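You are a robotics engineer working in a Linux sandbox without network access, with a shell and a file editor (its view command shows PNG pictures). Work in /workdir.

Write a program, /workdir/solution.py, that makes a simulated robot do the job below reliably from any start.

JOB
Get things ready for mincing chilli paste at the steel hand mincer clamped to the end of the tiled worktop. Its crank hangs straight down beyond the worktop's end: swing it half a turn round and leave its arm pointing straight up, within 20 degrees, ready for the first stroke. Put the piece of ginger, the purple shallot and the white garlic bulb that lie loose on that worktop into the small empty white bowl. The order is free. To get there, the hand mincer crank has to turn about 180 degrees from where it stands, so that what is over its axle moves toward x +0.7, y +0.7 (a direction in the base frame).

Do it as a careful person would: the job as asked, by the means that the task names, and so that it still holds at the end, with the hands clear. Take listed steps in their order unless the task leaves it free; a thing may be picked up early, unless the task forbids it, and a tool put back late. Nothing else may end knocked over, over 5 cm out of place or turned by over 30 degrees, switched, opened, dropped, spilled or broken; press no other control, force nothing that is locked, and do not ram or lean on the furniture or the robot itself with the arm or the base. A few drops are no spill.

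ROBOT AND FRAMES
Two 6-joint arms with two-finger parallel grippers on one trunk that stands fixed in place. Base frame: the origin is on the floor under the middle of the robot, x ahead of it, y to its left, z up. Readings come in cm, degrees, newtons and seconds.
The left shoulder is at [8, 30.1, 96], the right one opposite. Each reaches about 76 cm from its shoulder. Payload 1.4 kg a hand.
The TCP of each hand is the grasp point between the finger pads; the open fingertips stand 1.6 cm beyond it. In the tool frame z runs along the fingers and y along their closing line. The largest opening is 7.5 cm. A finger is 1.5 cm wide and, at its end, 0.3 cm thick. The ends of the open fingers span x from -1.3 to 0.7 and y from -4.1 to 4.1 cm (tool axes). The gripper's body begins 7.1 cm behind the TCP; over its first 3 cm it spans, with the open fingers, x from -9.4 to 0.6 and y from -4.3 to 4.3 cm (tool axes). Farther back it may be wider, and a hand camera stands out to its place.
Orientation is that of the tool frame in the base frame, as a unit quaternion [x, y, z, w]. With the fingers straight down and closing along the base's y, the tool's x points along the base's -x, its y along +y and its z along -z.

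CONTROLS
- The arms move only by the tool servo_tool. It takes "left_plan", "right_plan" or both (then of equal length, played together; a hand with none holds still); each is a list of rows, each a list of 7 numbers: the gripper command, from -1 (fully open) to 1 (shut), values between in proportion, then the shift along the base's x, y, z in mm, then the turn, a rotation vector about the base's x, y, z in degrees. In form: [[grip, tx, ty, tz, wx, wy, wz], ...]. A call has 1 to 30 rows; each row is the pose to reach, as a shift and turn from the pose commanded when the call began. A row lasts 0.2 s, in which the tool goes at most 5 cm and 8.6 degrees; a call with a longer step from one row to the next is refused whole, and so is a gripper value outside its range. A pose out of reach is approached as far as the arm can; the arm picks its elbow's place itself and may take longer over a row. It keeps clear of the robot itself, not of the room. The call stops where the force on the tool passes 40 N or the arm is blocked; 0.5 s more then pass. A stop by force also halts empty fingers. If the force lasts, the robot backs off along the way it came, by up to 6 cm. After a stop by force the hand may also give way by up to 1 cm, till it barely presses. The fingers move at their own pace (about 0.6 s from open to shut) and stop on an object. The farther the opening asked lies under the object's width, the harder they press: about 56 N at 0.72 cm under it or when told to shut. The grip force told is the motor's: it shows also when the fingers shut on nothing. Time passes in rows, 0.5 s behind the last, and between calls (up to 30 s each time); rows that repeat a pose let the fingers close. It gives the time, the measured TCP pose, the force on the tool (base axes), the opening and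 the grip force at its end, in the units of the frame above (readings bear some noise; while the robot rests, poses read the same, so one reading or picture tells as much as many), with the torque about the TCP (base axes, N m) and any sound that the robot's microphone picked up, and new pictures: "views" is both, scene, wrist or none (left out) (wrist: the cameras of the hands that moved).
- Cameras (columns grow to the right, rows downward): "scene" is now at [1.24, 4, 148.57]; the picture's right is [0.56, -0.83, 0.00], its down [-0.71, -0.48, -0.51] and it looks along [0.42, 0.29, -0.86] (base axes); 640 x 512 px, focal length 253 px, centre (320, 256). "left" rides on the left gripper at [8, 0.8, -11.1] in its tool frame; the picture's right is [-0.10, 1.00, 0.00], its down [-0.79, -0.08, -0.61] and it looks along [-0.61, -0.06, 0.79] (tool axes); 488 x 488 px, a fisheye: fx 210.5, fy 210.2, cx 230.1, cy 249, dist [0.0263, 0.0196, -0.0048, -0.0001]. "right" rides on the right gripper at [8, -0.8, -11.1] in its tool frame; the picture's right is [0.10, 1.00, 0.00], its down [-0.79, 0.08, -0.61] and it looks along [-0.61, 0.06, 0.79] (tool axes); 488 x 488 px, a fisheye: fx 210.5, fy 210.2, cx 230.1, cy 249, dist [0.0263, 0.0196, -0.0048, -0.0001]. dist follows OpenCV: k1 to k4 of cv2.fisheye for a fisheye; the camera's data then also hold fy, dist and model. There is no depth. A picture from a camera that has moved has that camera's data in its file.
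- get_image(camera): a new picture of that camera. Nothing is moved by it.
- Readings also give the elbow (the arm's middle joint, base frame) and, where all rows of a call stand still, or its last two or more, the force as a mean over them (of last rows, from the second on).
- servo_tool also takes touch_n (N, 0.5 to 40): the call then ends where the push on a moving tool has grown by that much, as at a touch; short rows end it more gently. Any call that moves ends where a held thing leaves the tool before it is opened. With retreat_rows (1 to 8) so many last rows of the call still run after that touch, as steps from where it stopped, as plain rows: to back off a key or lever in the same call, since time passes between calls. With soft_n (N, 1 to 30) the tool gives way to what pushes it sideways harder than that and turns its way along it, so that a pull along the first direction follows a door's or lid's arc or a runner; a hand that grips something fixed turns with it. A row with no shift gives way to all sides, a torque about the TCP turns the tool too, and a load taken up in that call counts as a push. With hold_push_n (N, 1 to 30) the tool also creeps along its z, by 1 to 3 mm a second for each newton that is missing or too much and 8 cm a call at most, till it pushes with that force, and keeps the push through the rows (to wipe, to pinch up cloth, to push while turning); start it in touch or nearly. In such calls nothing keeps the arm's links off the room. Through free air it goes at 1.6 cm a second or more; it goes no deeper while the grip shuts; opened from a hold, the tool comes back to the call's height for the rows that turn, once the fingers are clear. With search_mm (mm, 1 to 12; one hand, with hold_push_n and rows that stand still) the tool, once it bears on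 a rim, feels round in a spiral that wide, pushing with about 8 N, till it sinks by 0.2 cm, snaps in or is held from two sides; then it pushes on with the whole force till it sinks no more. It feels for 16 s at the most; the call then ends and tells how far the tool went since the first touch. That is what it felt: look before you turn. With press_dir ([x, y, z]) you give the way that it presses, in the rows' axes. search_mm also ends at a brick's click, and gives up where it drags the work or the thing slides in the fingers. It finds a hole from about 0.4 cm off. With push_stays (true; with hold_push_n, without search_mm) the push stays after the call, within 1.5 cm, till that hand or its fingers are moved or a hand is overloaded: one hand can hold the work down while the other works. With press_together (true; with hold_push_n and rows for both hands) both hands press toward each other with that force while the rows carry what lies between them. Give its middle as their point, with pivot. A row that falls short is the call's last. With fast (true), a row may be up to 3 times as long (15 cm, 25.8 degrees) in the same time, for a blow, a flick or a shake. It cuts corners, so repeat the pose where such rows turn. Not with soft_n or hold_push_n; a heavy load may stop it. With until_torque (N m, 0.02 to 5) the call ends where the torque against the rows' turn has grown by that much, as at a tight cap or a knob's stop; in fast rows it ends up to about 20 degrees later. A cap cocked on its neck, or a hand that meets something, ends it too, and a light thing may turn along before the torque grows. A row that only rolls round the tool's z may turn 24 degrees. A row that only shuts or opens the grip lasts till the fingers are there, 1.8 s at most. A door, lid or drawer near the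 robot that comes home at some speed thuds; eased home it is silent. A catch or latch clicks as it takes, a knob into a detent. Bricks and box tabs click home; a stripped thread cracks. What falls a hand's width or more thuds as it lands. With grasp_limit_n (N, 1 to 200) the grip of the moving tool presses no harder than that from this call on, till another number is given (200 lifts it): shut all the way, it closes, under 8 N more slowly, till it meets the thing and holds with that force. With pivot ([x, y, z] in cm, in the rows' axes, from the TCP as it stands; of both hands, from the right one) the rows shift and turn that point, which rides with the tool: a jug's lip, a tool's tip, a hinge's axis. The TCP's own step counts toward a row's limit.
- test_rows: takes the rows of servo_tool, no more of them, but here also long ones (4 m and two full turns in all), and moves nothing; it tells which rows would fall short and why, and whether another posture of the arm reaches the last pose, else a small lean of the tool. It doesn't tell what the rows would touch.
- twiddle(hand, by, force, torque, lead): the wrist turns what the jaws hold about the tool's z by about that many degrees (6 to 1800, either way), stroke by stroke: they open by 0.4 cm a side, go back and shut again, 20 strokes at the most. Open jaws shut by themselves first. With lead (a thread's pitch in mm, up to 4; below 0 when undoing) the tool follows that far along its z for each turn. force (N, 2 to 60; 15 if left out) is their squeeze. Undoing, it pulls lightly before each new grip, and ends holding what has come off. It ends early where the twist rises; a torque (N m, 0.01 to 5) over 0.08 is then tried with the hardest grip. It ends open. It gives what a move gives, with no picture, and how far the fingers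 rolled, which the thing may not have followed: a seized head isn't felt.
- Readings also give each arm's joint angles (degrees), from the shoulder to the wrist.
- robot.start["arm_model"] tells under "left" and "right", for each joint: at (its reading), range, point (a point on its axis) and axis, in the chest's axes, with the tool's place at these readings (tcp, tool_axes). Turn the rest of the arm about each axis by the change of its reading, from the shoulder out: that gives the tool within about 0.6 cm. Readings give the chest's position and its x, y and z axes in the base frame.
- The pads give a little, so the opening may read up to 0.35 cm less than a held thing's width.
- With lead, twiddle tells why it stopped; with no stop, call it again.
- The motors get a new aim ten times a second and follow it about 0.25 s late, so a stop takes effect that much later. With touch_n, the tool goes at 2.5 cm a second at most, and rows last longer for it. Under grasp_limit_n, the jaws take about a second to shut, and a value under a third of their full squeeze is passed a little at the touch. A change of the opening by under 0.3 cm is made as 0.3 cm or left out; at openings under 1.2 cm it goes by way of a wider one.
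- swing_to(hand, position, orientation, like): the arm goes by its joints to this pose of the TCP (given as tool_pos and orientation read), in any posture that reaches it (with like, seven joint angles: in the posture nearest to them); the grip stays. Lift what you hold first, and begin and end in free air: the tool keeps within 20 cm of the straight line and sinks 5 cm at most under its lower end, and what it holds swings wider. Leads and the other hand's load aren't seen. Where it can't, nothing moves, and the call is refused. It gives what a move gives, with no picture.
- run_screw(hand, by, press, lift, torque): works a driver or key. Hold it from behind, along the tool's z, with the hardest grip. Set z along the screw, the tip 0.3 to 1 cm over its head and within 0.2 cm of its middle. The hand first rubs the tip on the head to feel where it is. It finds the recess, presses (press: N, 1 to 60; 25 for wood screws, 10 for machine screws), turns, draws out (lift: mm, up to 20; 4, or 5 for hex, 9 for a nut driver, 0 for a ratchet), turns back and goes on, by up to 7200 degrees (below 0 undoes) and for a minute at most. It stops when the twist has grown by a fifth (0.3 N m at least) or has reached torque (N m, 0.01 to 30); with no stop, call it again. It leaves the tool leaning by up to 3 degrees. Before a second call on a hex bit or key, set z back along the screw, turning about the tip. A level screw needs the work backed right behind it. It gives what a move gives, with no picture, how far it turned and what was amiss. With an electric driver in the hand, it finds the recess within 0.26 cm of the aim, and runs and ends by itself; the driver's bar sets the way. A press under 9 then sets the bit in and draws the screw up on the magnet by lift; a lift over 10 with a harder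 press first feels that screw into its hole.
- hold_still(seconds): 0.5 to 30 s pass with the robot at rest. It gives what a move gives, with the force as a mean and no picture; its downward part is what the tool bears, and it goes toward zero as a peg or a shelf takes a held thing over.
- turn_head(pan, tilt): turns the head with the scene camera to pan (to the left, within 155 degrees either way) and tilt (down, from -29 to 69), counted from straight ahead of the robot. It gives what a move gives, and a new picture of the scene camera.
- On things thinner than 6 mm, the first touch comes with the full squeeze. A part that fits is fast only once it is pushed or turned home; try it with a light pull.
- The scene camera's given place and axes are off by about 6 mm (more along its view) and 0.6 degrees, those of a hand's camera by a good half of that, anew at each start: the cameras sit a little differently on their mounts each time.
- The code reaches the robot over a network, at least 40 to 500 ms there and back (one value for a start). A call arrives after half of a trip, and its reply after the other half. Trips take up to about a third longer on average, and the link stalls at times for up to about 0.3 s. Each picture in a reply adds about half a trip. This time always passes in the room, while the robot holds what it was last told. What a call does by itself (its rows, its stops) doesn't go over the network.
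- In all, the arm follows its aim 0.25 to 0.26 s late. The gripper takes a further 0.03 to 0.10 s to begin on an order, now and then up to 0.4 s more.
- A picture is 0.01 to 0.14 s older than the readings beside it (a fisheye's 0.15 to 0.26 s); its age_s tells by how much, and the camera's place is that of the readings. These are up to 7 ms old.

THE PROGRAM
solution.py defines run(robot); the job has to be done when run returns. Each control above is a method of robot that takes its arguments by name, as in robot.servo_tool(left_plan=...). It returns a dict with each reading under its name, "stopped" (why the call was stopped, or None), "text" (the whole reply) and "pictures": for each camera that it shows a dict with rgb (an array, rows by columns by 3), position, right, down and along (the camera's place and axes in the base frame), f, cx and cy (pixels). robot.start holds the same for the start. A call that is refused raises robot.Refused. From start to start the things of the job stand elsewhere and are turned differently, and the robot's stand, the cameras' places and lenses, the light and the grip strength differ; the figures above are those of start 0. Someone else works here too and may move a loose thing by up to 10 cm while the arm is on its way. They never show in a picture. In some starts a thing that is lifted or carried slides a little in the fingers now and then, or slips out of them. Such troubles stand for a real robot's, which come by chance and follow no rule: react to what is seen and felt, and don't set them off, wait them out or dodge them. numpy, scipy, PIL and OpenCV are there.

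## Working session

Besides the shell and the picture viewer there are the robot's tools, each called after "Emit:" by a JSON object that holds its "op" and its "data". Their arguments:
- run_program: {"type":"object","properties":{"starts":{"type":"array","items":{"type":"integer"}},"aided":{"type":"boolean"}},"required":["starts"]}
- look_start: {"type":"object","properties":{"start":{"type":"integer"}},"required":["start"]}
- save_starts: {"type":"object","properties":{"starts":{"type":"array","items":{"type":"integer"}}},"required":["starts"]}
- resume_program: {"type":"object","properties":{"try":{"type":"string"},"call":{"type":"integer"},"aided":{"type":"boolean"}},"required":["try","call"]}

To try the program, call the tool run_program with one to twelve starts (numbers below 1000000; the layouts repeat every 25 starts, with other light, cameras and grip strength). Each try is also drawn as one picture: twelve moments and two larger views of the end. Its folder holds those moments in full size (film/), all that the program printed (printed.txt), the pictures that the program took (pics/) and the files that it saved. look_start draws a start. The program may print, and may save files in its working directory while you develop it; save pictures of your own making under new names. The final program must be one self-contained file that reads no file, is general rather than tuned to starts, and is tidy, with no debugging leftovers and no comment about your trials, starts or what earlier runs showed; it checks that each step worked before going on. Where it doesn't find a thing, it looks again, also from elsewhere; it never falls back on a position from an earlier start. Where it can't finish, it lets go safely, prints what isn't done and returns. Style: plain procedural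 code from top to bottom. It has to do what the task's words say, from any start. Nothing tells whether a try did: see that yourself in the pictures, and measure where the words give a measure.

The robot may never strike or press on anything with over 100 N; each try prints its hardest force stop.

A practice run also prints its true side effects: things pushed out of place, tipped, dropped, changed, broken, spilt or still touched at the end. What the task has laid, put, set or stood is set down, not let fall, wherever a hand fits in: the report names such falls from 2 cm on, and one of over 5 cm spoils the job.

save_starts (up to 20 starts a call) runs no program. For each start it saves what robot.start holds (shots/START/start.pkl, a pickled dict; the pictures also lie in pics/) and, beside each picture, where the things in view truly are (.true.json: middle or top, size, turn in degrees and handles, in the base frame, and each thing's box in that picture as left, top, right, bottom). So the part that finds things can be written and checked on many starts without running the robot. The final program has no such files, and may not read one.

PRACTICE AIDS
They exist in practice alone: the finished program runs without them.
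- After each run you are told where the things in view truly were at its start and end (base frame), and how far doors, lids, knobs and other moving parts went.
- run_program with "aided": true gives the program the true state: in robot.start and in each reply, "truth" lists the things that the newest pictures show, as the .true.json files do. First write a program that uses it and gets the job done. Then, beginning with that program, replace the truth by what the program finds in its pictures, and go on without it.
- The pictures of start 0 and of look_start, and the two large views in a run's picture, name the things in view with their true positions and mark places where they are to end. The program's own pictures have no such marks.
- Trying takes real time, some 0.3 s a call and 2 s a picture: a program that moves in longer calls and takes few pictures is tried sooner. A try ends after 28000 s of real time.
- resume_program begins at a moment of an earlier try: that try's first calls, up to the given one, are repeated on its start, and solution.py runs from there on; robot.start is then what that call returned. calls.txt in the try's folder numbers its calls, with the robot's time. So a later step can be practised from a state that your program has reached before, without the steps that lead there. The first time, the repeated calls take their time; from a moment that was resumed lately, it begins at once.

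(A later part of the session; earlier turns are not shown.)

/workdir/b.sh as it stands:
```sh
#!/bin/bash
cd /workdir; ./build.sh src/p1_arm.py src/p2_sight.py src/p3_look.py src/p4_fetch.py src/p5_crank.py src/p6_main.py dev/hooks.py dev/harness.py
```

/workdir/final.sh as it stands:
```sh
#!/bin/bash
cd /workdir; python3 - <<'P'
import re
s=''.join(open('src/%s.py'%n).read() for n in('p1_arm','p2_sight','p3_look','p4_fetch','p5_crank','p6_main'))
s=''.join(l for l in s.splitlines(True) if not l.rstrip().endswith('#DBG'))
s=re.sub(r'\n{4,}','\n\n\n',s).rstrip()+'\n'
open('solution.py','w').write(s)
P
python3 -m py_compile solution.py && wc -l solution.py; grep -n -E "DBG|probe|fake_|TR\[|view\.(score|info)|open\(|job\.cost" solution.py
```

Emit:
{"op": "run_program", "data": {"starts": [378824,401012,412314,423505,434710,445916,457120,468302,479508,490711,501917,513123]}}

```text
start 378824: the program ran to its end; ended at 307 s after 154 calls; force stops 0; side effects: none; picture: runs/052_start378824/film.png
truly, at the start (base frame, cm): hand mincer crank middle [61.9, 49.8, 79.6], turned to 0.0 degrees (shut 0.0, open 360.0); ginger middle [52.5, 12.4, 75.2], turned 45.0 degrees; sauce bowl middle [59.3, 0.8, 76.7], turned -136.0 degrees; shallot middle [41.8, 4.0, 75.4], turned -58.0 degrees; garlic middle [47.7, -2.3, 75.8], turned -64.0 degrees; chilli middle [56.8, 24.9, 74.5], turned 165.0 degrees; chilli middle [57.1, 30.3, 74.4], turned 6.0 degrees
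truly, at the end (base frame, cm): hand mincer crank middle [61.9, 49.7, 97.3], turned to 179.5 degrees (shut 0.0, open 360.0); ginger middle [60.7, 0.4, 76.7], turned 62.0 degrees; sauce bowl middle [59.3, 0.8, 76.7], turned -136.0 degrees; shallot middle [59.6, 3.9, 77.0], turned -156.0 degrees; garlic middle [56.7, 1.3, 77.3], turned 151.0 degrees; chilli middle [57.1, 30.3, 74.4], turned 6.0 degrees; chilli middle [56.8, 24.9, 74.5], turned 165.0 degrees; chilli middle [62.0, 34.5, 74.5], turned -109.0 degrees
truly, parts that move: hand mincer crank turns from 0 (shut) to 360 (open) degrees: 0 at the start, 0 to 179.5 on the way, 179.5 at the end

start 401012: the program ran to its end; ended at 235 s after 165 calls; force stops 0; side effects: none; picture: runs/052_start401012/film.png
truly, at the start (base frame, cm): hand mincer crank middle [69.0, 49.8, 79.6], turned to 0.0 degrees (shut 0.0, open 360.0); ginger middle [56.3, 13.6, 75.2], turned 91.0 degrees; sauce bowl middle [66.5, 1.1, 76.7], turned -123.0 degrees; shallot middle [47.3, 7.1, 75.4], turned 137.0 degrees; garlic middle [56.9, -6.6, 75.8], turned -155.0 degrees; chilli middle [63.8, 24.9, 74.5], turned 165.0 degrees; chilli middle [64.2, 30.3, 74.4], turned 6.0 degrees; chilli middle [69.1, 34.5, 74.5], turned -109.0 degrees
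truly, at the end (base frame, cm): hand mincer crank middle [68.7, 49.5, 97.3], turned to 177.0 degrees (shut 0.0, open 360.0); ginger middle [68.3, 0.6, 76.8], turned -98.0 degrees; sauce bowl middle [66.9, 1.0, 76.7], turned -126.0 degrees; shallot middle [65.3, 3.5, 76.8], turned -131.0 degrees; garlic middle [64.7, -0.2, 77.4], turned 171.0 degrees; chilli middle [64.2, 30.3, 74.4], turned 6.0 degrees; chilli middle [63.8, 24.9, 74.5], turned 165.0 degrees
truly, parts that move: hand mincer crank turns from 0 (shut) to 360 (open) degrees: 0 at the start, 0 to 177 on the way, 177 at the end; dry goods cupboard left door turns from 0 (shut) to 105 (open) degrees: 0 at the start, 0 to 0 on the way, 0 at the end

start 412314: the program ran to its end; ended at 256 s after 157 calls; force stops 0; side effects: none; picture: runs/052_start412314/film.png
truly, at the start (base frame, cm): hand mincer crank middle [69.0, 49.8, 79.6], turned to 0.0 degrees (shut 0.0, open 360.0); ginger middle [49.1, 5.5, 75.2], turned -140.0 degrees; sauce bowl middle [67.7, 0.2, 76.7], turned 123.0 degrees; shallot middle [61.6, 11.8, 75.4], turned 80.0 degrees; garlic middle [58.2, -7.4, 75.8], turned -87.0 degrees; chilli middle [63.8, 24.9, 74.5], turned 165.0 degrees; chilli middle [64.2, 30.3, 74.4], turned 6.0 degrees
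truly, at the end (base frame, cm): hand mincer crank middle [68.9, 49.7, 97.3], turned to 178.9 degrees (shut 0.0, open 360.0); ginger middle [67.3, 2.0, 76.9], turned -179.0 degrees; sauce bowl middle [67.7, 0.2, 76.7], turned 123.0 degrees; shallot middle [66.9, -2.8, 76.9], turned 63.0 degrees; garlic middle [69.9, -1.2, 77.4], turned 176.0 degrees; chilli middle [64.2, 30.3, 74.4], turned 6.0 degrees; chilli middle [63.8, 24.9, 74.5], turned 165.0 degrees
truly, parts that move: hand mincer crank turns from 0 (shut) to 360 (open) degrees: 0 at the start, 0 to 178.9 on the way, 178.9 at the end

start 423505: the program ran to its end; ended at 255 s after 161 calls; force stops 0; side effects: none; picture: runs/052_start423505/film.png
truly, at the start (base frame, cm): hand mincer crank middle [58.4, 53.3, 79.6], turned to 0.0 degrees (shut 0.0, open 360.0); ginger middle [45.0, 20.6, 75.2], turned -80.0 degrees; sauce bowl middle [51.3, 8.3, 76.7], turned -121.0 degrees; shallot middle [38.5, 4.9, 75.4], turned 128.0 degrees; garlic middle [54.0, -3.8, 75.8], turned 137.0 degrees; chilli middle [53.2, 28.5, 74.5], turned 165.0 degrees; chilli middle [53.6, 33.8, 74.4], turned 6.0 degrees; chilli middle [58.5, 38.0, 74.5], turned -109.0 degrees; chilli middle [63.1, 27.2, 75.2], turned -150.0 degrees; chilli middle [65.6, 26.3, 75.3], turned 40.0 degrees
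truly, at the end (base frame, cm): hand mincer crank middle [58.5, 53.4, 97.3], turned to 180.4 degrees (shut 0.0, open 360.0); ginger middle [60.4, 4.7, 76.7], turned -98.0 degrees; sauce bowl middle [59.0, 5.1, 76.7], turned -120.0 degrees; shallot middle [57.0, 3.0, 76.8], turned 117.0 degrees; garlic middle [57.3, 7.1, 77.3], turned -124.0 degrees; chilli middle [53.6, 33.8, 74.4], turned 6.0 degrees; chilli middle [53.2, 28.5, 74.5], turned 165.0 degrees; chilli middle [58.5, 38.0, 74.5], turned -109.0 degrees; chilli middle [63.1, 27.2, 75.2], turned -150.0 degrees; chilli middle [65.6, 26.3, 75.3], turned 40.0 degrees; plastic dish middle [65.8, 24.7, 75.0], turned -135.0 degrees; chilli middle [66.4, 23.7, 75.3], turned -131.0 degrees
truly, parts that move: hand mincer crank turns from 0 (shut) to 360 (open) degrees: 0 at the start, 0 to 180.4 on the way, 180.4 at the end

start 434710: the program ran to its end; ended at 280 s after 149 calls; force stops 0; side effects: none; picture: runs/052_start434710/film.png
truly, at the start (base frame, cm): hand mincer crank middle [65.5, 53.3, 79.6], turned to 0.0 degrees (shut 0.0, open 360.0); ginger middle [58.2, 13.5, 75.2], turned 138.0 degrees; sauce bowl middle [67.0, -1.2, 76.7], turned 110.0 degrees; shallot middle [49.3, 12.4, 75.4], turned 89.0 degrees; garlic middle [43.2, 6.7, 75.8], turned -143.0 degrees; chilli middle [60.3, 28.5, 74.5], turned 165.0 degrees; chilli middle [60.7, 33.8, 74.4], turned 6.0 degrees
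truly, at the end (base frame, cm): hand mincer crank middle [65.3, 53.2, 97.3], turned to 178.8 degrees (shut 0.0, open 360.0); ginger middle [67.8, -0.3, 76.7], turned 127.0 degrees; sauce bowl middle [67.0, -1.2, 76.7], turned 110.0 degrees; shallot middle [70.7, -0.5, 78.4], turned -52.0 degrees; garlic middle [66.5, -3.9, 77.6], turned -69.0 degrees; chilli middle [60.7, 33.8, 74.4], turned 6.0 degrees; chilli middle [60.3, 28.5, 74.5], turned 165.0 degrees; chilli middle [65.6, 38.0, 74.5], turned -109.0 degrees
truly, parts that move: hand mincer crank turns from 0 (shut) to 360 (open) degrees: 0 at the start, 0 to 178.8 on the way, 178.8 at the end

start 445916: the program ran to its end; ended at 233 s after 161 calls; force stops 0; side effects: none; picture: runs/052_start445916/film.png
truly, at the start (base frame, cm): hand mincer crank middle [61.9, 49.8, 79.6], turned to 0.0 degrees (shut 0.0, open 360.0); ginger middle [54.4, 14.4, 75.2], turned 118.0 degrees; sauce bowl middle [60.0, -6.6, 76.7], turned 140.0 degrees; shallot middle [48.5, 8.5, 75.4], turned 48.0 degrees; garlic middle [54.7, 3.4, 75.8], turned -179.0 degrees; chilli middle [56.8, 24.9, 74.5], turned 165.0 degrees; chilli middle [57.1, 30.3, 74.4], turned 6.0 degrees; chilli middle [62.0, 34.5, 74.5], turned -109.0 degrees; chilli middle [66.7, 23.7, 75.2], turned -150.0 degrees
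truly, at the end (base frame, cm): hand mincer crank middle [61.8, 49.6, 97.3], turned to 178.6 degrees (shut 0.0, open 360.0); ginger middle [60.5, -8.3, 76.7], turned -163.0 degrees; sauce bowl middle [60.0, -6.6, 76.7], turned 140.0 degrees; shallot middle [56.8, -6.4, 76.8], turned 74.0 degrees; garlic middle [59.2, -4.1, 77.3], turned -149.0 degrees; chilli middle [57.1, 30.3, 74.4], turned 6.0 degrees; chilli middle [56.8, 24.9, 74.5], turned 165.0 degrees; chilli middle [62.0, 34.5, 74.5], turned -109.0 degrees
truly, parts that move: hand mincer crank turns from 0 (shut) to 360 (open) degrees: 0 at the start, 0 to 178.6 on the way, 178.6 at the end

start 457120: the program ran to its end; ended at 238 s after 158 calls; force stops 0; side effects: none; picture: runs/052_start457120/film.png
truly, at the start (base frame, cm): hand mincer crank middle [61.9, 49.8, 79.6], turned to 0.0 degrees (shut 0.0, open 360.0); ginger middle [48.2, 13.4, 75.2], turned 156.0 degrees; sauce bowl middle [58.7, 4.9, 76.7], turned -135.0 degrees; shallot middle [39.7, 3.7, 75.4], turned -134.0 degrees; garlic middle [54.6, -4.9, 75.8], turned -53.0 degrees; chilli middle [56.8, 24.9, 74.5], turned 165.0 degrees; chilli middle [57.1, 30.3, 74.4], turned 6.0 degrees; chilli middle [62.0, 34.5, 74.5], turned -109.0 degrees; chilli middle [66.7, 23.7, 75.2], turned -150.0 degrees
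truly, at the end (base frame, cm): hand mincer crank middle [61.9, 49.7, 97.3], turned to 179.4 degrees (shut 0.0, open 360.0); ginger middle [59.9, 4.5, 76.7], turned -123.0 degrees; sauce bowl middle [58.7, 5.0, 76.7], turned -135.0 degrees; shallot middle [56.1, 3.1, 77.3], turned -65.0 degrees; garlic middle [56.7, 6.5, 77.3], turned -106.0 degrees; chilli middle [57.1, 30.3, 74.4], turned 6.0 degrees; chilli middle [56.8, 24.9, 74.5], turned 165.0 degrees; chilli middle [62.0, 34.5, 74.5], turned -109.0 degrees
truly, parts that move: hand mincer crank turns from 0 (shut) to 360 (open) degrees: 0 at the start, 0 to 179.4 on the way, 179.4 at the end

start 468302: the program ran to its end; ended at 317 s after 161 calls; force stops 0; side effects: none; picture: runs/052_start468302/film.png
truly, at the start (base frame, cm): hand mincer crank middle [58.4, 53.3, 79.6], turned to 0.0 degrees (shut 0.0, open 360.0); ginger middle [47.0, 16.1, 75.2], turned -159.0 degrees; sauce bowl middle [59.9, -4.5, 76.7], turned 65.0 degrees; shallot middle [40.3, 9.9, 75.4], turned 96.0 degrees; garlic middle [46.2, 1.1, 75.8], turned -27.0 degrees; chilli middle [53.2, 28.5, 74.5], turned 165.0 degrees; chilli middle [53.6, 33.8, 74.4], turned 6.0 degrees; chilli middle [58.5, 38.0, 74.5], turned -109.0 degrees
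truly, at the end (base frame, cm): hand mincer crank middle [58.4, 53.3, 97.3], turned to 180.0 degrees (shut 0.0, open 360.0); ginger middle [61.0, -6.0, 76.7], turned -139.0 degrees; sauce bowl middle [59.8, -4.5, 76.7], turned 68.0 degrees; shallot middle [57.0, -5.3, 76.8], turned 155.0 degrees; garlic middle [60.0, -2.0, 77.3], turned 125.0 degrees; chilli middle [53.6, 33.8, 74.4], turned 6.0 degrees; chilli middle [53.2, 28.5, 74.5], turned 165.0 degrees; chilli middle [58.5, 38.0, 74.5], turned -109.0 degrees; chilli middle [63.1, 27.2, 75.2], turned -150.0 degrees; chilli middle [65.6, 26.3, 75.3], turned 40.0 degrees; plastic dish middle [65.8, 24.7, 75.0], turned -135.0 degrees
truly, parts that move: hand mincer crank turns from 0 (shut) to 360 (open) degrees: 0 at the start, 0 to 180 on the way, 180 at the end

start 479508: the program ran to its end; ended at 243 s after 155 calls; force stops 0; side effects: none; picture: runs/052_start479508/film.png
truly, at the start (base frame, cm): hand mincer crank middle [61.9, 49.8, 79.6], turned to 0.0 degrees (shut 0.0, open 360.0); ginger middle [43.2, 12.0, 75.2], turned -127.0 degrees; sauce bowl middle [60.9, 3.6, 76.7], turned 50.0 degrees; shallot middle [48.6, 9.2, 75.4], turned -71.0 degrees; garlic middle [48.6, -1.1, 75.8], turned 167.0 degrees; chilli middle [56.8, 24.9, 74.5], turned 165.0 degrees; chilli middle [57.1, 30.3, 74.4], turned 6.0 degrees; chilli middle [62.0, 34.5, 74.5], turned -109.0 degrees
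truly, at the end (base frame, cm): hand mincer crank middle [61.8, 49.6, 97.3], turned to 178.7 degrees (shut 0.0, open 360.0); ginger middle [63.0, 3.4, 76.9], turned 80.0 degrees; sauce bowl middle [60.9, 3.6, 76.7], turned 50.0 degrees; shallot middle [60.0, 0.7, 77.0], turned 124.0 degrees; garlic middle [58.4, 3.6, 77.3], turned -106.0 degrees; chilli middle [57.1, 30.3, 74.4], turned 6.0 degrees; chilli middle [56.8, 24.9, 74.5], turned 165.0 degrees; chilli middle [62.0, 34.5, 74.5], turned -109.0 degrees
truly, parts that move: hand mincer crank turns from 0 (shut) to 360 (open) degrees: 0 at the start, 0 to 178.7 on the way, 178.7 at the end

start 490711: the program ran to its end; ended at 289 s after 156 calls; force stops 0; side effects: none; picture: runs/052_start490711/film.png
truly, at the start (base frame, cm): hand mincer crank middle [65.5, 53.3, 79.6], turned to 0.0 degrees (shut 0.0, open 360.0); ginger middle [54.1, 21.2, 75.2], turned -153.0 degrees; sauce bowl middle [65.0, 2.6, 76.7], turned -154.0 degrees; shallot middle [47.9, 13.7, 75.4], turned -14.0 degrees; garlic middle [46.2, 5.9, 75.8], turned 85.0 degrees; chilli middle [60.7, 33.8, 74.4], turned 6.0 degrees; chilli middle [60.3, 28.5, 74.5], turned 165.0 degrees; chilli middle [65.6, 38.0, 74.5], turned -109.0 degrees
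truly, at the end (base frame, cm): hand mincer crank middle [65.4, 53.2, 97.3], turned to 179.0 degrees (shut 0.0, open 360.0); ginger middle [67.0, 2.7, 76.9], turned 90.0 degrees; sauce bowl middle [65.0, 2.6, 76.7], turned -155.0 degrees; shallot middle [63.7, 5.3, 76.7], turned 75.0 degrees; garlic middle [63.7, 0.2, 77.4], turned 46.0 degrees; chilli middle [60.7, 33.8, 74.4], turned 6.0 degrees; chilli middle [60.3, 28.5, 74.5], turned 165.0 degrees; chilli middle [65.6, 38.0, 74.5], turned -109.0 degrees
truly, parts that move: hand mincer crank turns from 0 (shut) to 360 (open) degrees: 0 at the start, 0 to 179 on the way, 179 at the end

start 501917: the program ran to its end; ended at 274 s after 150 calls; force stops 0; side effects: none; picture: runs/052_start501917/film.png
truly, at the start (base frame, cm): hand mincer crank middle [61.9, 56.9, 79.6], turned to 0.0 degrees (shut 0.0, open 360.0); ginger middle [47.7, 20.0, 75.2], turned -13.0 degrees; sauce bowl middle [66.8, 4.1, 76.7], turned -142.0 degrees; shallot middle [39.8, 11.4, 75.4], turned -138.0 degrees; garlic middle [45.7, 6.6, 75.8], turned -27.0 degrees; chilli middle [56.8, 32.0, 74.5], turned 165.0 degrees; chilli middle [57.1, 37.3, 74.4], turned 6.0 degrees; chilli middle [62.0, 41.5, 74.5], turned -109.0 degrees
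truly, at the end (base frame, cm): hand mincer crank middle [61.9, 56.8, 97.3], turned to 179.8 degrees (shut 0.0, open 360.0); ginger middle [68.0, 3.5, 76.7], turned 53.0 degrees; sauce bowl middle [66.7, 4.1, 76.7], turned -142.0 degrees; shallot middle [64.2, 3.5, 77.0], turned 91.0 degrees; garlic middle [65.8, 6.5, 77.4], turned 80.0 degrees; chilli middle [57.1, 37.3, 74.4], turned 6.0 degrees; chilli middle [56.8, 32.0, 74.5], turned 165.0 degrees; chilli middle [62.0, 41.5, 74.5], turned -109.0 degrees; chilli middle [66.7, 30.7, 75.2], turned -150.0 degrees
truly, parts that move: hand mincer crank turns from 0 (shut) to 360 (open) degrees: 0 at the start, 0 to 179.8 on the way, 179.8 at the end

start 513123: the program ran to its end; ended at 258 s after 174 calls; force stops 0; side effects: none; picture: runs/052_start513123/film.png
truly, at the start (base frame, cm): hand mincer crank middle [61.9, 49.8, 79.6], turned to 0.0 degrees (shut 0.0, open 360.0); ginger middle [48.0, 16.6, 75.2], turned 38.0 degrees; sauce bowl middle [66.5, -5.5, 76.7], turned -43.0 degrees; shallot middle [55.2, 6.8, 75.4], turned 52.0 degrees; garlic middle [42.1, 6.4, 75.8], turned -17.0 degrees; chilli middle [57.1, 30.3, 74.4], turned 6.0 degrees; chilli middle [56.8, 24.9, 74.5], turned 165.0 degrees; chilli middle [62.0, 34.5, 74.5], turned -109.0 degrees
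truly, at the end (base frame, cm): hand mincer crank middle [62.4, 50.3, 97.3], turned to 184.4 degrees (shut 0.0, open 360.0); ginger middle [67.5, -5.9, 76.7], turned 41.0 degrees; sauce bowl middle [66.5, -5.5, 76.7], turned -43.0 degrees; shallot middle [63.3, -6.9, 77.6], turned 55.0 degrees; garlic middle [64.7, -3.6, 77.4], turned -128.0 degrees; chilli middle [57.1, 30.3, 74.4], turned 6.0 degrees; chilli middle [56.8, 24.9, 74.5], turned 165.0 degrees; chilli middle [62.0, 34.5, 74.5], turned -109.0 degrees
truly, parts that move: hand mincer crank turns from 0 (shut) to 360 (open) degrees: 0 at the start, 0 to 184.4 on the way, 184.4 at the end
```

View /workdir/runs/051_start244412/film.png

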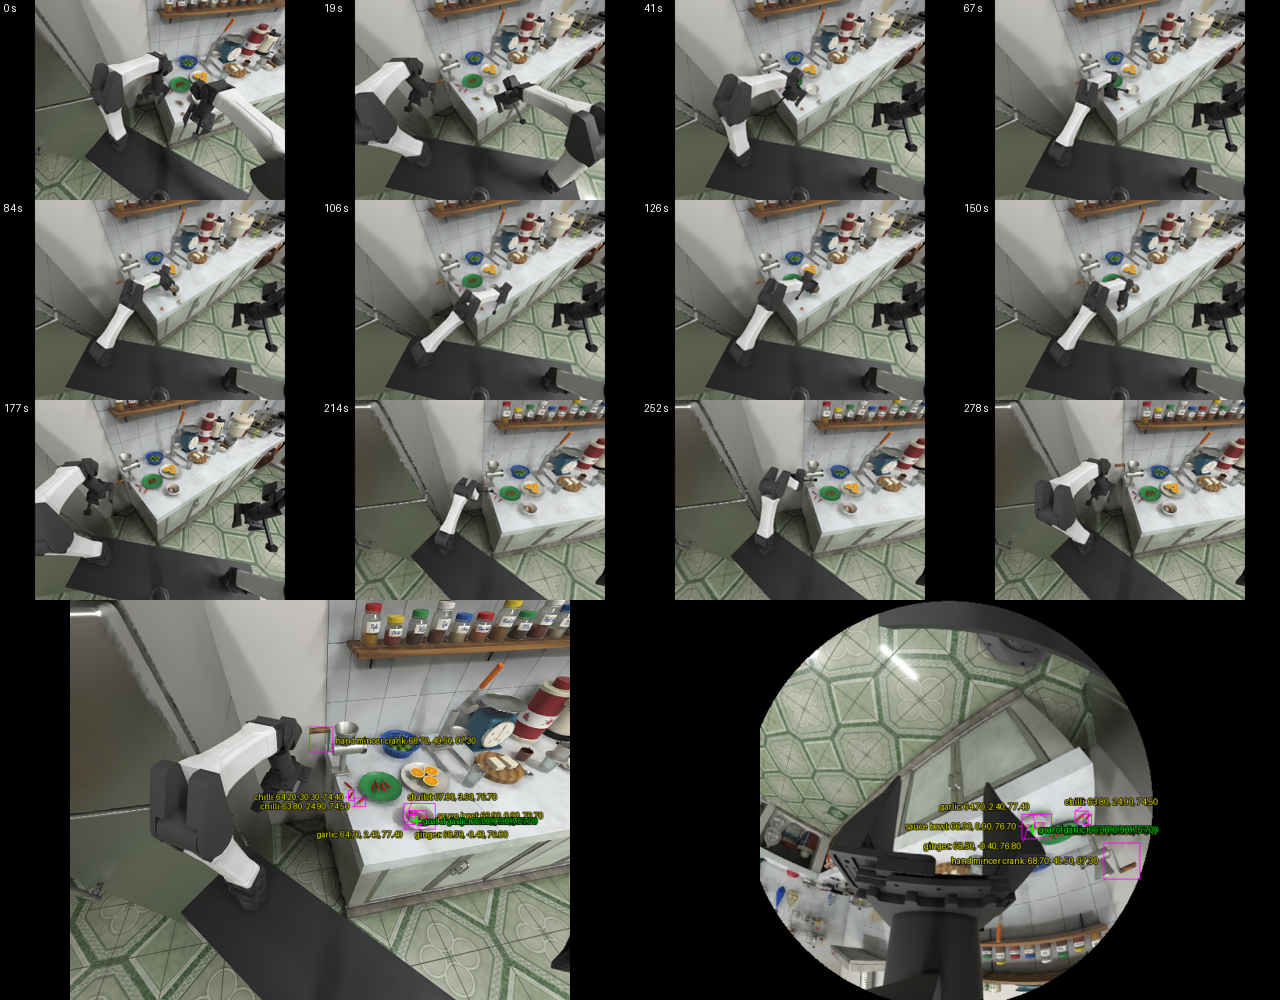

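```bash
cd /workdir; for d in runs/05[012]_*; do n=$(grep -c swing_to $d/calls.txt); p=$(wc -c < $d/printed.txt); cmp -s $d/solution.py solution.py || echo DIFF $d; [ "$n" != 0 -o "$p" -gt 1 ] && echo $d stops $n printed $p $(grep swing_to $d/calls.txt | awk '{print $1"@"$2}'); done; cmp solution.py dev/final_d.py && echo final; grep -c "" solution.py; grep -nE "open\(|pickle|truth|DBG" solution.py; sed -n 112,180p runs/052_start513123/calls.txt | awk '{printf "%s:%s ", $1,$4} END{print ""}'
```

```text
runs/051_start244412 stops 6 printed 0 139@223.7 145@231.7 148@236.6 150@240.2 152@243.8 155@248.6
runs/051_start334020 stops 1 printed 0 106@173.7
runs/052_start401012 stops 1 printed 0 144@204.0
runs/052_start457120 stops 1 printed 0 103@156.2
final
1397
112:servo_tool 113:turn_head 114:turn_head 115:turn_head 116:servo_tool 117:servo_tool 118:servo_tool 119:get_image 120:servo_tool 121:servo_tool 122:get_image 123:servo_tool 124:servo_tool 125:get_image 126:servo_tool 127:turn_head 128:servo_tool 129:servo_tool 130:get_image 131:servo_tool 132:servo_tool 133:servo_tool 134:servo_tool 135:get_image 136:servo_tool 137:servo_tool 138:get_image 139:servo_tool 140:servo_tool 141:get_image 142:servo_tool 143:servo_tool 144:servo_tool 145:servo_tool 146:servo_tool 147:servo_tool 148:servo_tool 149:servo_tool 150:servo_tool 151:servo_tool 152:servo_tool 153:servo_tool 154:servo_tool 155:servo_tool 156:servo_tool 157:servo_tool 158:servo_tool 159:servo_tool 160:servo_tool 161:servo_tool 162:servo_tool 163:servo_tool 164:servo_tool 165:servo_tool 166:servo_tool 167:servo_tool 168:servo_tool 169:servo_tool 170:servo_tool 171:servo_tool 172:servo_tool 173:turn_head 174:servo_tool 
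```

View /workdir/runs/052_start513123/film.png

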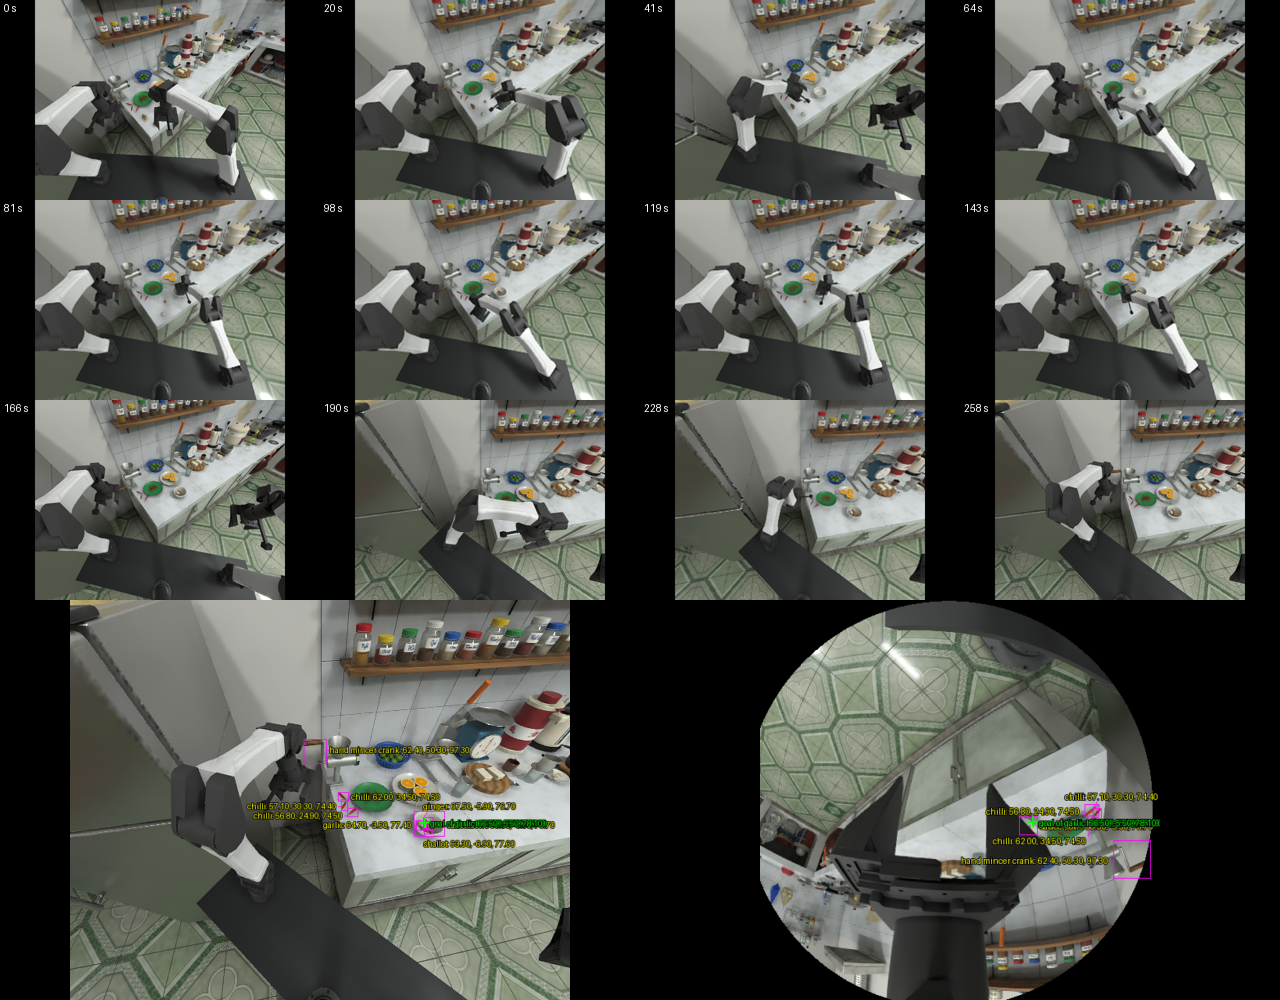

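```bash
cd /workdir; ./b.sh
```

```text
1535 solution.py
```

Emit:
{"op": "run_program", "data": {"starts": [334020,457120], "aided": true}}

```text
start 334020: the program ran to its end; ended at 270 s after 164 calls; force stops 0; side effects: none; picture: runs/053_start334020/film.png
truly, at the start (base frame, cm): hand mincer crank middle [61.9, 49.8, 79.6], turned to 0.0 degrees (shut 0.0, open 360.0); ginger middle [48.2, 13.4, 75.2], turned 156.0 degrees; sauce bowl middle [58.7, 4.9, 76.7], turned -135.0 degrees; shallot middle [39.7, 3.7, 75.4], turned -134.0 degrees; garlic middle [54.6, -4.9, 75.8], turned -53.0 degrees; chilli middle [56.8, 24.9, 74.5], turned 165.0 degrees; chilli middle [57.1, 30.3, 74.4], turned 6.0 degrees; chilli middle [62.0, 34.5, 74.5], turned -109.0 degrees; chilli middle [66.7, 23.7, 75.2], turned -150.0 degrees
truly, at the end (base frame, cm): hand mincer crank middle [61.8, 49.7, 97.3], turned to 178.9 degrees (shut 0.0, open 360.0); ginger middle [59.9, 5.0, 76.7], turned 99.0 degrees; sauce bowl middle [58.5, 5.0, 76.7], turned -139.0 degrees; shallot middle [57.4, 1.9, 76.9], turned -56.0 degrees; garlic middle [56.2, 6.4, 77.3], turned -115.0 degrees; chilli middle [57.1, 30.3, 74.4], turned 6.0 degrees; chilli middle [56.8, 24.9, 74.5], turned 165.0 degrees; chilli middle [62.0, 34.5, 74.5], turned -109.0 degrees
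truly, parts that move: hand mincer crank turns from 0 (shut) to 360 (open) degrees: 0 at the start, 0 to 178.9 on the way, 178.9 at the end
STOP-REACH 108 ["left hand out of reach, approached as far as the arm can: row 1 (row 1: the arm can't take that pose from this posture; short by 0.0 cm and 3.0 degrees)"]

start 457120: the program ran to its end; ended at 243 s after 160 calls; force stops 0; side effects: none; picture: runs/053_start457120/film.png
truly, at the start (base frame, cm): hand mincer crank middle [61.9, 49.8, 79.6], turned to 0.0 degrees (shut 0.0, open 360.0); ginger middle [48.2, 13.4, 75.2], turned 156.0 degrees; sauce bowl middle [58.7, 4.9, 76.7], turned -135.0 degrees; shallot middle [39.7, 3.7, 75.4], turned -134.0 degrees; garlic middle [54.6, -4.9, 75.8], turned -53.0 degrees; chilli middle [56.8, 24.9, 74.5], turned 165.0 degrees; chilli middle [57.1, 30.3, 74.4], turned 6.0 degrees; chilli middle [62.0, 34.5, 74.5], turned -109.0 degrees; chilli middle [66.7, 23.7, 75.2], turned -150.0 degrees
truly, at the end (base frame, cm): hand mincer crank middle [61.8, 49.7, 97.3], turned to 178.9 degrees (shut 0.0, open 360.0); ginger middle [59.6, 4.1, 76.7], turned -149.0 degrees; sauce bowl middle [58.7, 5.2, 76.7], turned -138.0 degrees; shallot middle [55.7, 5.8, 76.8], turned -123.0 degrees; garlic middle [59.2, 7.9, 77.4], turned 154.0 degrees; chilli middle [57.1, 30.3, 74.4], turned 6.0 degrees; chilli middle [56.8, 24.9, 74.5], turned 165.0 degrees; chilli middle [62.0, 34.5, 74.5], turned -109.0 degrees
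truly, parts that move: hand mincer crank turns from 0 (shut) to 360 (open) degrees: 0 at the start, 0 to 178.9 on the way, 178.9 at the end
```

```bash
cd /workdir; ./final.sh; cmp solution.py dev/final_d.py && echo same_as_tested; awk 'length>120' solution.py | wc -l; grep -n "#" solution.py | grep -v "^.*# ------" | cut -c1-150
```

```text
1397 solution.py
same_as_tested
0
17:# The arms. Joints are counted as heading, shoulder, elbow, wrist pitch, wrist yaw and roll.
24:JOINT_STIFFNESS = np.array([80.0, 80.0, 80.0, 11.0, 10.0, 9.0])  # N m per radian
25:ZERO_POSTURE = np.array([0.0, 37.0, 83.0, 58.0, 0.0, 0.0])  # here the TCP is read right, whatever the joints' offsets
175:# Tint is log(red / green) and log(green / blue) against the worktop's. Level is the height over the
176:# worktop of the middle that is tracked: the rim's for a dish. Length is that of the axis of a long thing.
186:PALE = ("bowl", "garlic")  # these are lost in glare, the others show through it
497:    # The nearer end looks larger, so the middle is taken in the plane through the axis.
518:        like[colour[..., 0] > 0.11] = np.nan  # what lies in a dish tells nothing about the dish
533:TIP_DOUBT = 0.25  # degrees by which a fingertip's ray may be off
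534:# How far off each camera's turn and place on its mount and the six joints of its arm may be.
616:SAFE_LEVEL = WORKTOP + 7.6  # over the bowl's rim
617:PARKED = {"left": ([31.0, 37.5, 99.0], 15), "right": ([29.0, -35.0, 99.0], 0)}  # place and heading
618:WITHIN_REACH = np.array([50.0, 5.0, WORKTOP]), 36  # middle and radius of what is searched on the worktop
620:# Reach, height over the worktop, lean and roll of the hand for the views that calibrate an arm.
688:    # What all sights miss by is put down to the arm's errors, not to the things being moved.
783:TIP_CLEARANCE = {"ginger": 0.45, "garlic": 0.8, "shallot": 0.5}  # fingertips over the worktop in a grasp
784:SQUEEZE = 20  # N
785:SHOVE_GAP, SHOVE_LENGTH = 1.4, 9.0  # the opening and the stroke with which an ill-placed thing is pushed clear
786:WORST_COST = 60  # a plan that costs more is out of reach or touches something
787:# Points between the hand's camera and the TCP, which must stay free for it to see what is taken.
789:# The bowl's inside: heights over the worktop at these distances from its axis.
1002:    # The joints' friction lets the hand follow sideways before it follows upward, so it is eased up first.
1109:    # On the way the fingertips follow in the thing's track, which may lead under the bowl's rim.
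1142:CRANK_SEARCH = np.array([58.0, 52.0, WORKTOP + KINDS["grip"].level]), 20  # middle and radius of what is searched
1143:CRANK_TURN = hand_turn(45, 70, -90)  # fingers nearly level toward the wall, one over and one under the grip
1144:CRANK_SQUEEZE = 6  # N, so light that the grip can turn between the fingers
1146:MOST_LEAD = 8.0  # cm by which the command may run ahead of the soft arm
1192:                # A part of the grip may be hidden, so only the miss across the axle counts.
1260:            push = 4.0  # a stop has taken the push away, and it is built up again by degrees
1378:        # A crank that is still seen aloft has stayed where it was let go, which the hand tells better than the head.
1382:            # A crank that has fallen swings through and comes to rest on the side that it fell from.
```

Emit:
{"op": "run_program", "data": {"starts": [524303,535509,546713,557919]}}

```text
start 524303: the program ran to its end; ended at 255 s after 155 calls; force stops 0; side effects: none; picture: runs/054_start524303/film.png
truly, at the start (base frame, cm): hand mincer crank middle [58.4, 53.3, 79.6], turned to 0.0 degrees (shut 0.0, open 360.0); ginger middle [42.4, 12.6, 75.2], turned 55.0 degrees; sauce bowl middle [62.8, 2.8, 76.7], turned 128.0 degrees; shallot middle [37.1, 5.7, 75.4], turned 77.0 degrees; garlic middle [45.0, 3.2, 75.8], turned 81.0 degrees; chilli middle [53.2, 28.5, 74.5], turned 165.0 degrees; chilli middle [53.6, 33.8, 74.4], turned 6.0 degrees; chilli middle [58.5, 38.0, 74.5], turned -109.0 degrees
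truly, at the end (base frame, cm): hand mincer crank middle [58.3, 53.2, 97.3], turned to 179.1 degrees (shut 0.0, open 360.0); ginger middle [63.8, 2.0, 76.7], turned -131.0 degrees; sauce bowl middle [62.8, 2.8, 76.7], turned 129.0 degrees; shallot middle [64.5, 6.1, 77.8], turned 154.0 degrees; garlic middle [61.3, 5.2, 77.4], turned 37.0 degrees; chilli middle [53.6, 33.8, 74.4], turned 6.0 degrees; chilli middle [53.2, 28.5, 74.5], turned 165.0 degrees; chilli middle [58.5, 38.0, 74.5], turned -109.0 degrees; chilli middle [63.1, 27.2, 75.2], turned -150.0 degrees; chilli middle [65.6, 26.3, 75.3], turned 40.0 degrees; plastic dish middle [65.8, 24.7, 75.0], turned -135.0 degrees; chilli middle [66.4, 23.7, 75.3], turned -131.0 degrees
truly, parts that move: hand mincer crank turns from 0 (shut) to 360 (open) degrees: 0 at the start, 0 to 179.1 on the way, 179.1 at the end

start 535509: the program ran to its end; ended at 289 s after 157 calls; force stops 0; side effects: none; picture: runs/054_start535509/film.png
truly, at the start (base frame, cm): hand mincer crank middle [61.9, 49.8, 79.6], turned to 0.0 degrees (shut 0.0, open 360.0); ginger middle [49.0, 15.5, 75.2], turned 174.0 degrees; sauce bowl middle [61.0, -0.8, 76.7], turned 80.0 degrees; shallot middle [39.3, 7.6, 75.4], turned 99.0 degrees; garlic middle [44.9, 0.5, 75.8], turned 108.0 degrees; chilli middle [57.1, 30.3, 74.4], turned 6.0 degrees; chilli middle [56.8, 24.9, 74.5], turned 165.0 degrees; chilli middle [62.0, 34.5, 74.5], turned -109.0 degrees
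truly, at the end (base frame, cm): hand mincer crank middle [62.0, 49.8, 97.3], turned to 180.4 degrees (shut 0.0, open 360.0); ginger middle [61.8, -1.7, 76.7], turned -131.0 degrees; sauce bowl middle [60.9, -0.6, 76.7], turned 79.0 degrees; shallot middle [57.8, -1.0, 76.8], turned 159.0 degrees; garlic middle [60.1, 1.8, 77.4], turned -143.0 degrees; chilli middle [57.1, 30.3, 74.4], turned 6.0 degrees; chilli middle [56.8, 24.9, 74.5], turned 165.0 degrees; chilli middle [62.0, 34.5, 74.5], turned -109.0 degrees
truly, parts that move: hand mincer crank turns from 0 (shut) to 360 (open) degrees: 0 at the start, 0 to 180.4 on the way, 180.4 at the end

start 546713: the program ran to its end; ended at 274 s after 155 calls; force stops 0; side effects: none; picture: runs/054_start546713/film.png
truly, at the start (base frame, cm): hand mincer crank middle [61.9, 49.8, 79.6], turned to 0.0 degrees (shut 0.0, open 360.0); ginger middle [51.8, 16.3, 75.2], turned -166.0 degrees; sauce bowl middle [63.1, -4.7, 76.7], turned 173.0 degrees; shallot middle [46.1, 8.3, 75.4], turned 34.0 degrees; garlic middle [48.1, -1.3, 75.8], turned 46.0 degrees; chilli middle [57.1, 30.3, 74.4], turned 6.0 degrees; chilli middle [56.8, 24.9, 74.5], turned 165.0 degrees; chilli middle [62.0, 34.5, 74.5], turned -109.0 degrees
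truly, at the end (base frame, cm): hand mincer crank middle [62.1, 49.9, 97.3], turned to 181.2 degrees (shut 0.0, open 360.0); ginger middle [64.0, -4.4, 76.7], turned -94.0 degrees; sauce bowl middle [62.8, -4.5, 76.7], turned 168.0 degrees; shallot middle [61.0, -6.6, 76.9], turned 75.0 degrees; garlic middle [60.5, -3.2, 77.4], turned -95.0 degrees; chilli middle [57.1, 30.3, 74.4], turned 6.0 degrees; chilli middle [56.8, 24.9, 74.5], turned 165.0 degrees; chilli middle [62.0, 34.5, 74.5], turned -109.0 degrees
truly, parts that move: hand mincer crank turns from 0 (shut) to 360 (open) degrees: 0 at the start, 0 to 181.2 on the way, 181.2 at the end

start 557919: the program ran to its end; ended at 291 s after 154 calls; force stops 0; side effects: none; picture: runs/054_start557919/film.png
truly, at the start (base frame, cm): hand mincer crank middle [61.9, 56.9, 79.6], turned to 0.0 degrees (shut 0.0, open 360.0); ginger middle [52.9, 22.3, 75.2], turned 126.0 degrees; sauce bowl middle [59.6, 5.3, 76.7], turned -135.0 degrees; shallot middle [48.9, 16.8, 75.4], turned 130.0 degrees; garlic middle [42.9, 8.6, 75.8], turned -133.0 degrees; chilli middle [56.8, 32.0, 74.5], turned 165.0 degrees; chilli middle [57.1, 37.3, 74.4], turned 6.0 degrees
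truly, at the end (base frame, cm): hand mincer crank middle [61.9, 56.8, 97.3], turned to 179.4 degrees (shut 0.0, open 360.0); ginger middle [60.8, 5.8, 76.7], turned 101.0 degrees; sauce bowl middle [59.4, 5.2, 76.7], turned -133.0 degrees; shallot middle [57.5, 7.8, 76.8], turned 57.0 degrees; garlic middle [57.6, 3.6, 77.3], turned -65.0 degrees; chilli middle [57.1, 37.3, 74.4], turned 6.0 degrees; chilli middle [56.8, 32.0, 74.5], turned 165.0 degrees; chilli middle [62.0, 41.5, 74.5], turned -109.0 degrees; chilli middle [66.7, 30.7, 75.2], turned -150.0 degrees
truly, parts that move: hand mincer crank turns from 0 (shut) to 360 (open) degrees: 0 at the start, 0 to 179.4 on the way, 179.4 at the end
```

```bash
cd /workdir; for d in runs/054_*; do echo $d $(grep -c swing_to $d/calls.txt) $(wc -c < $d/printed.txt); done; cmp solution.py dev/final_d.py && echo final
```

```text
runs/054_start524303 0 0
runs/054_start535509 0 0
runs/054_start546713 0 0
runs/054_start557919 0 0
final
```

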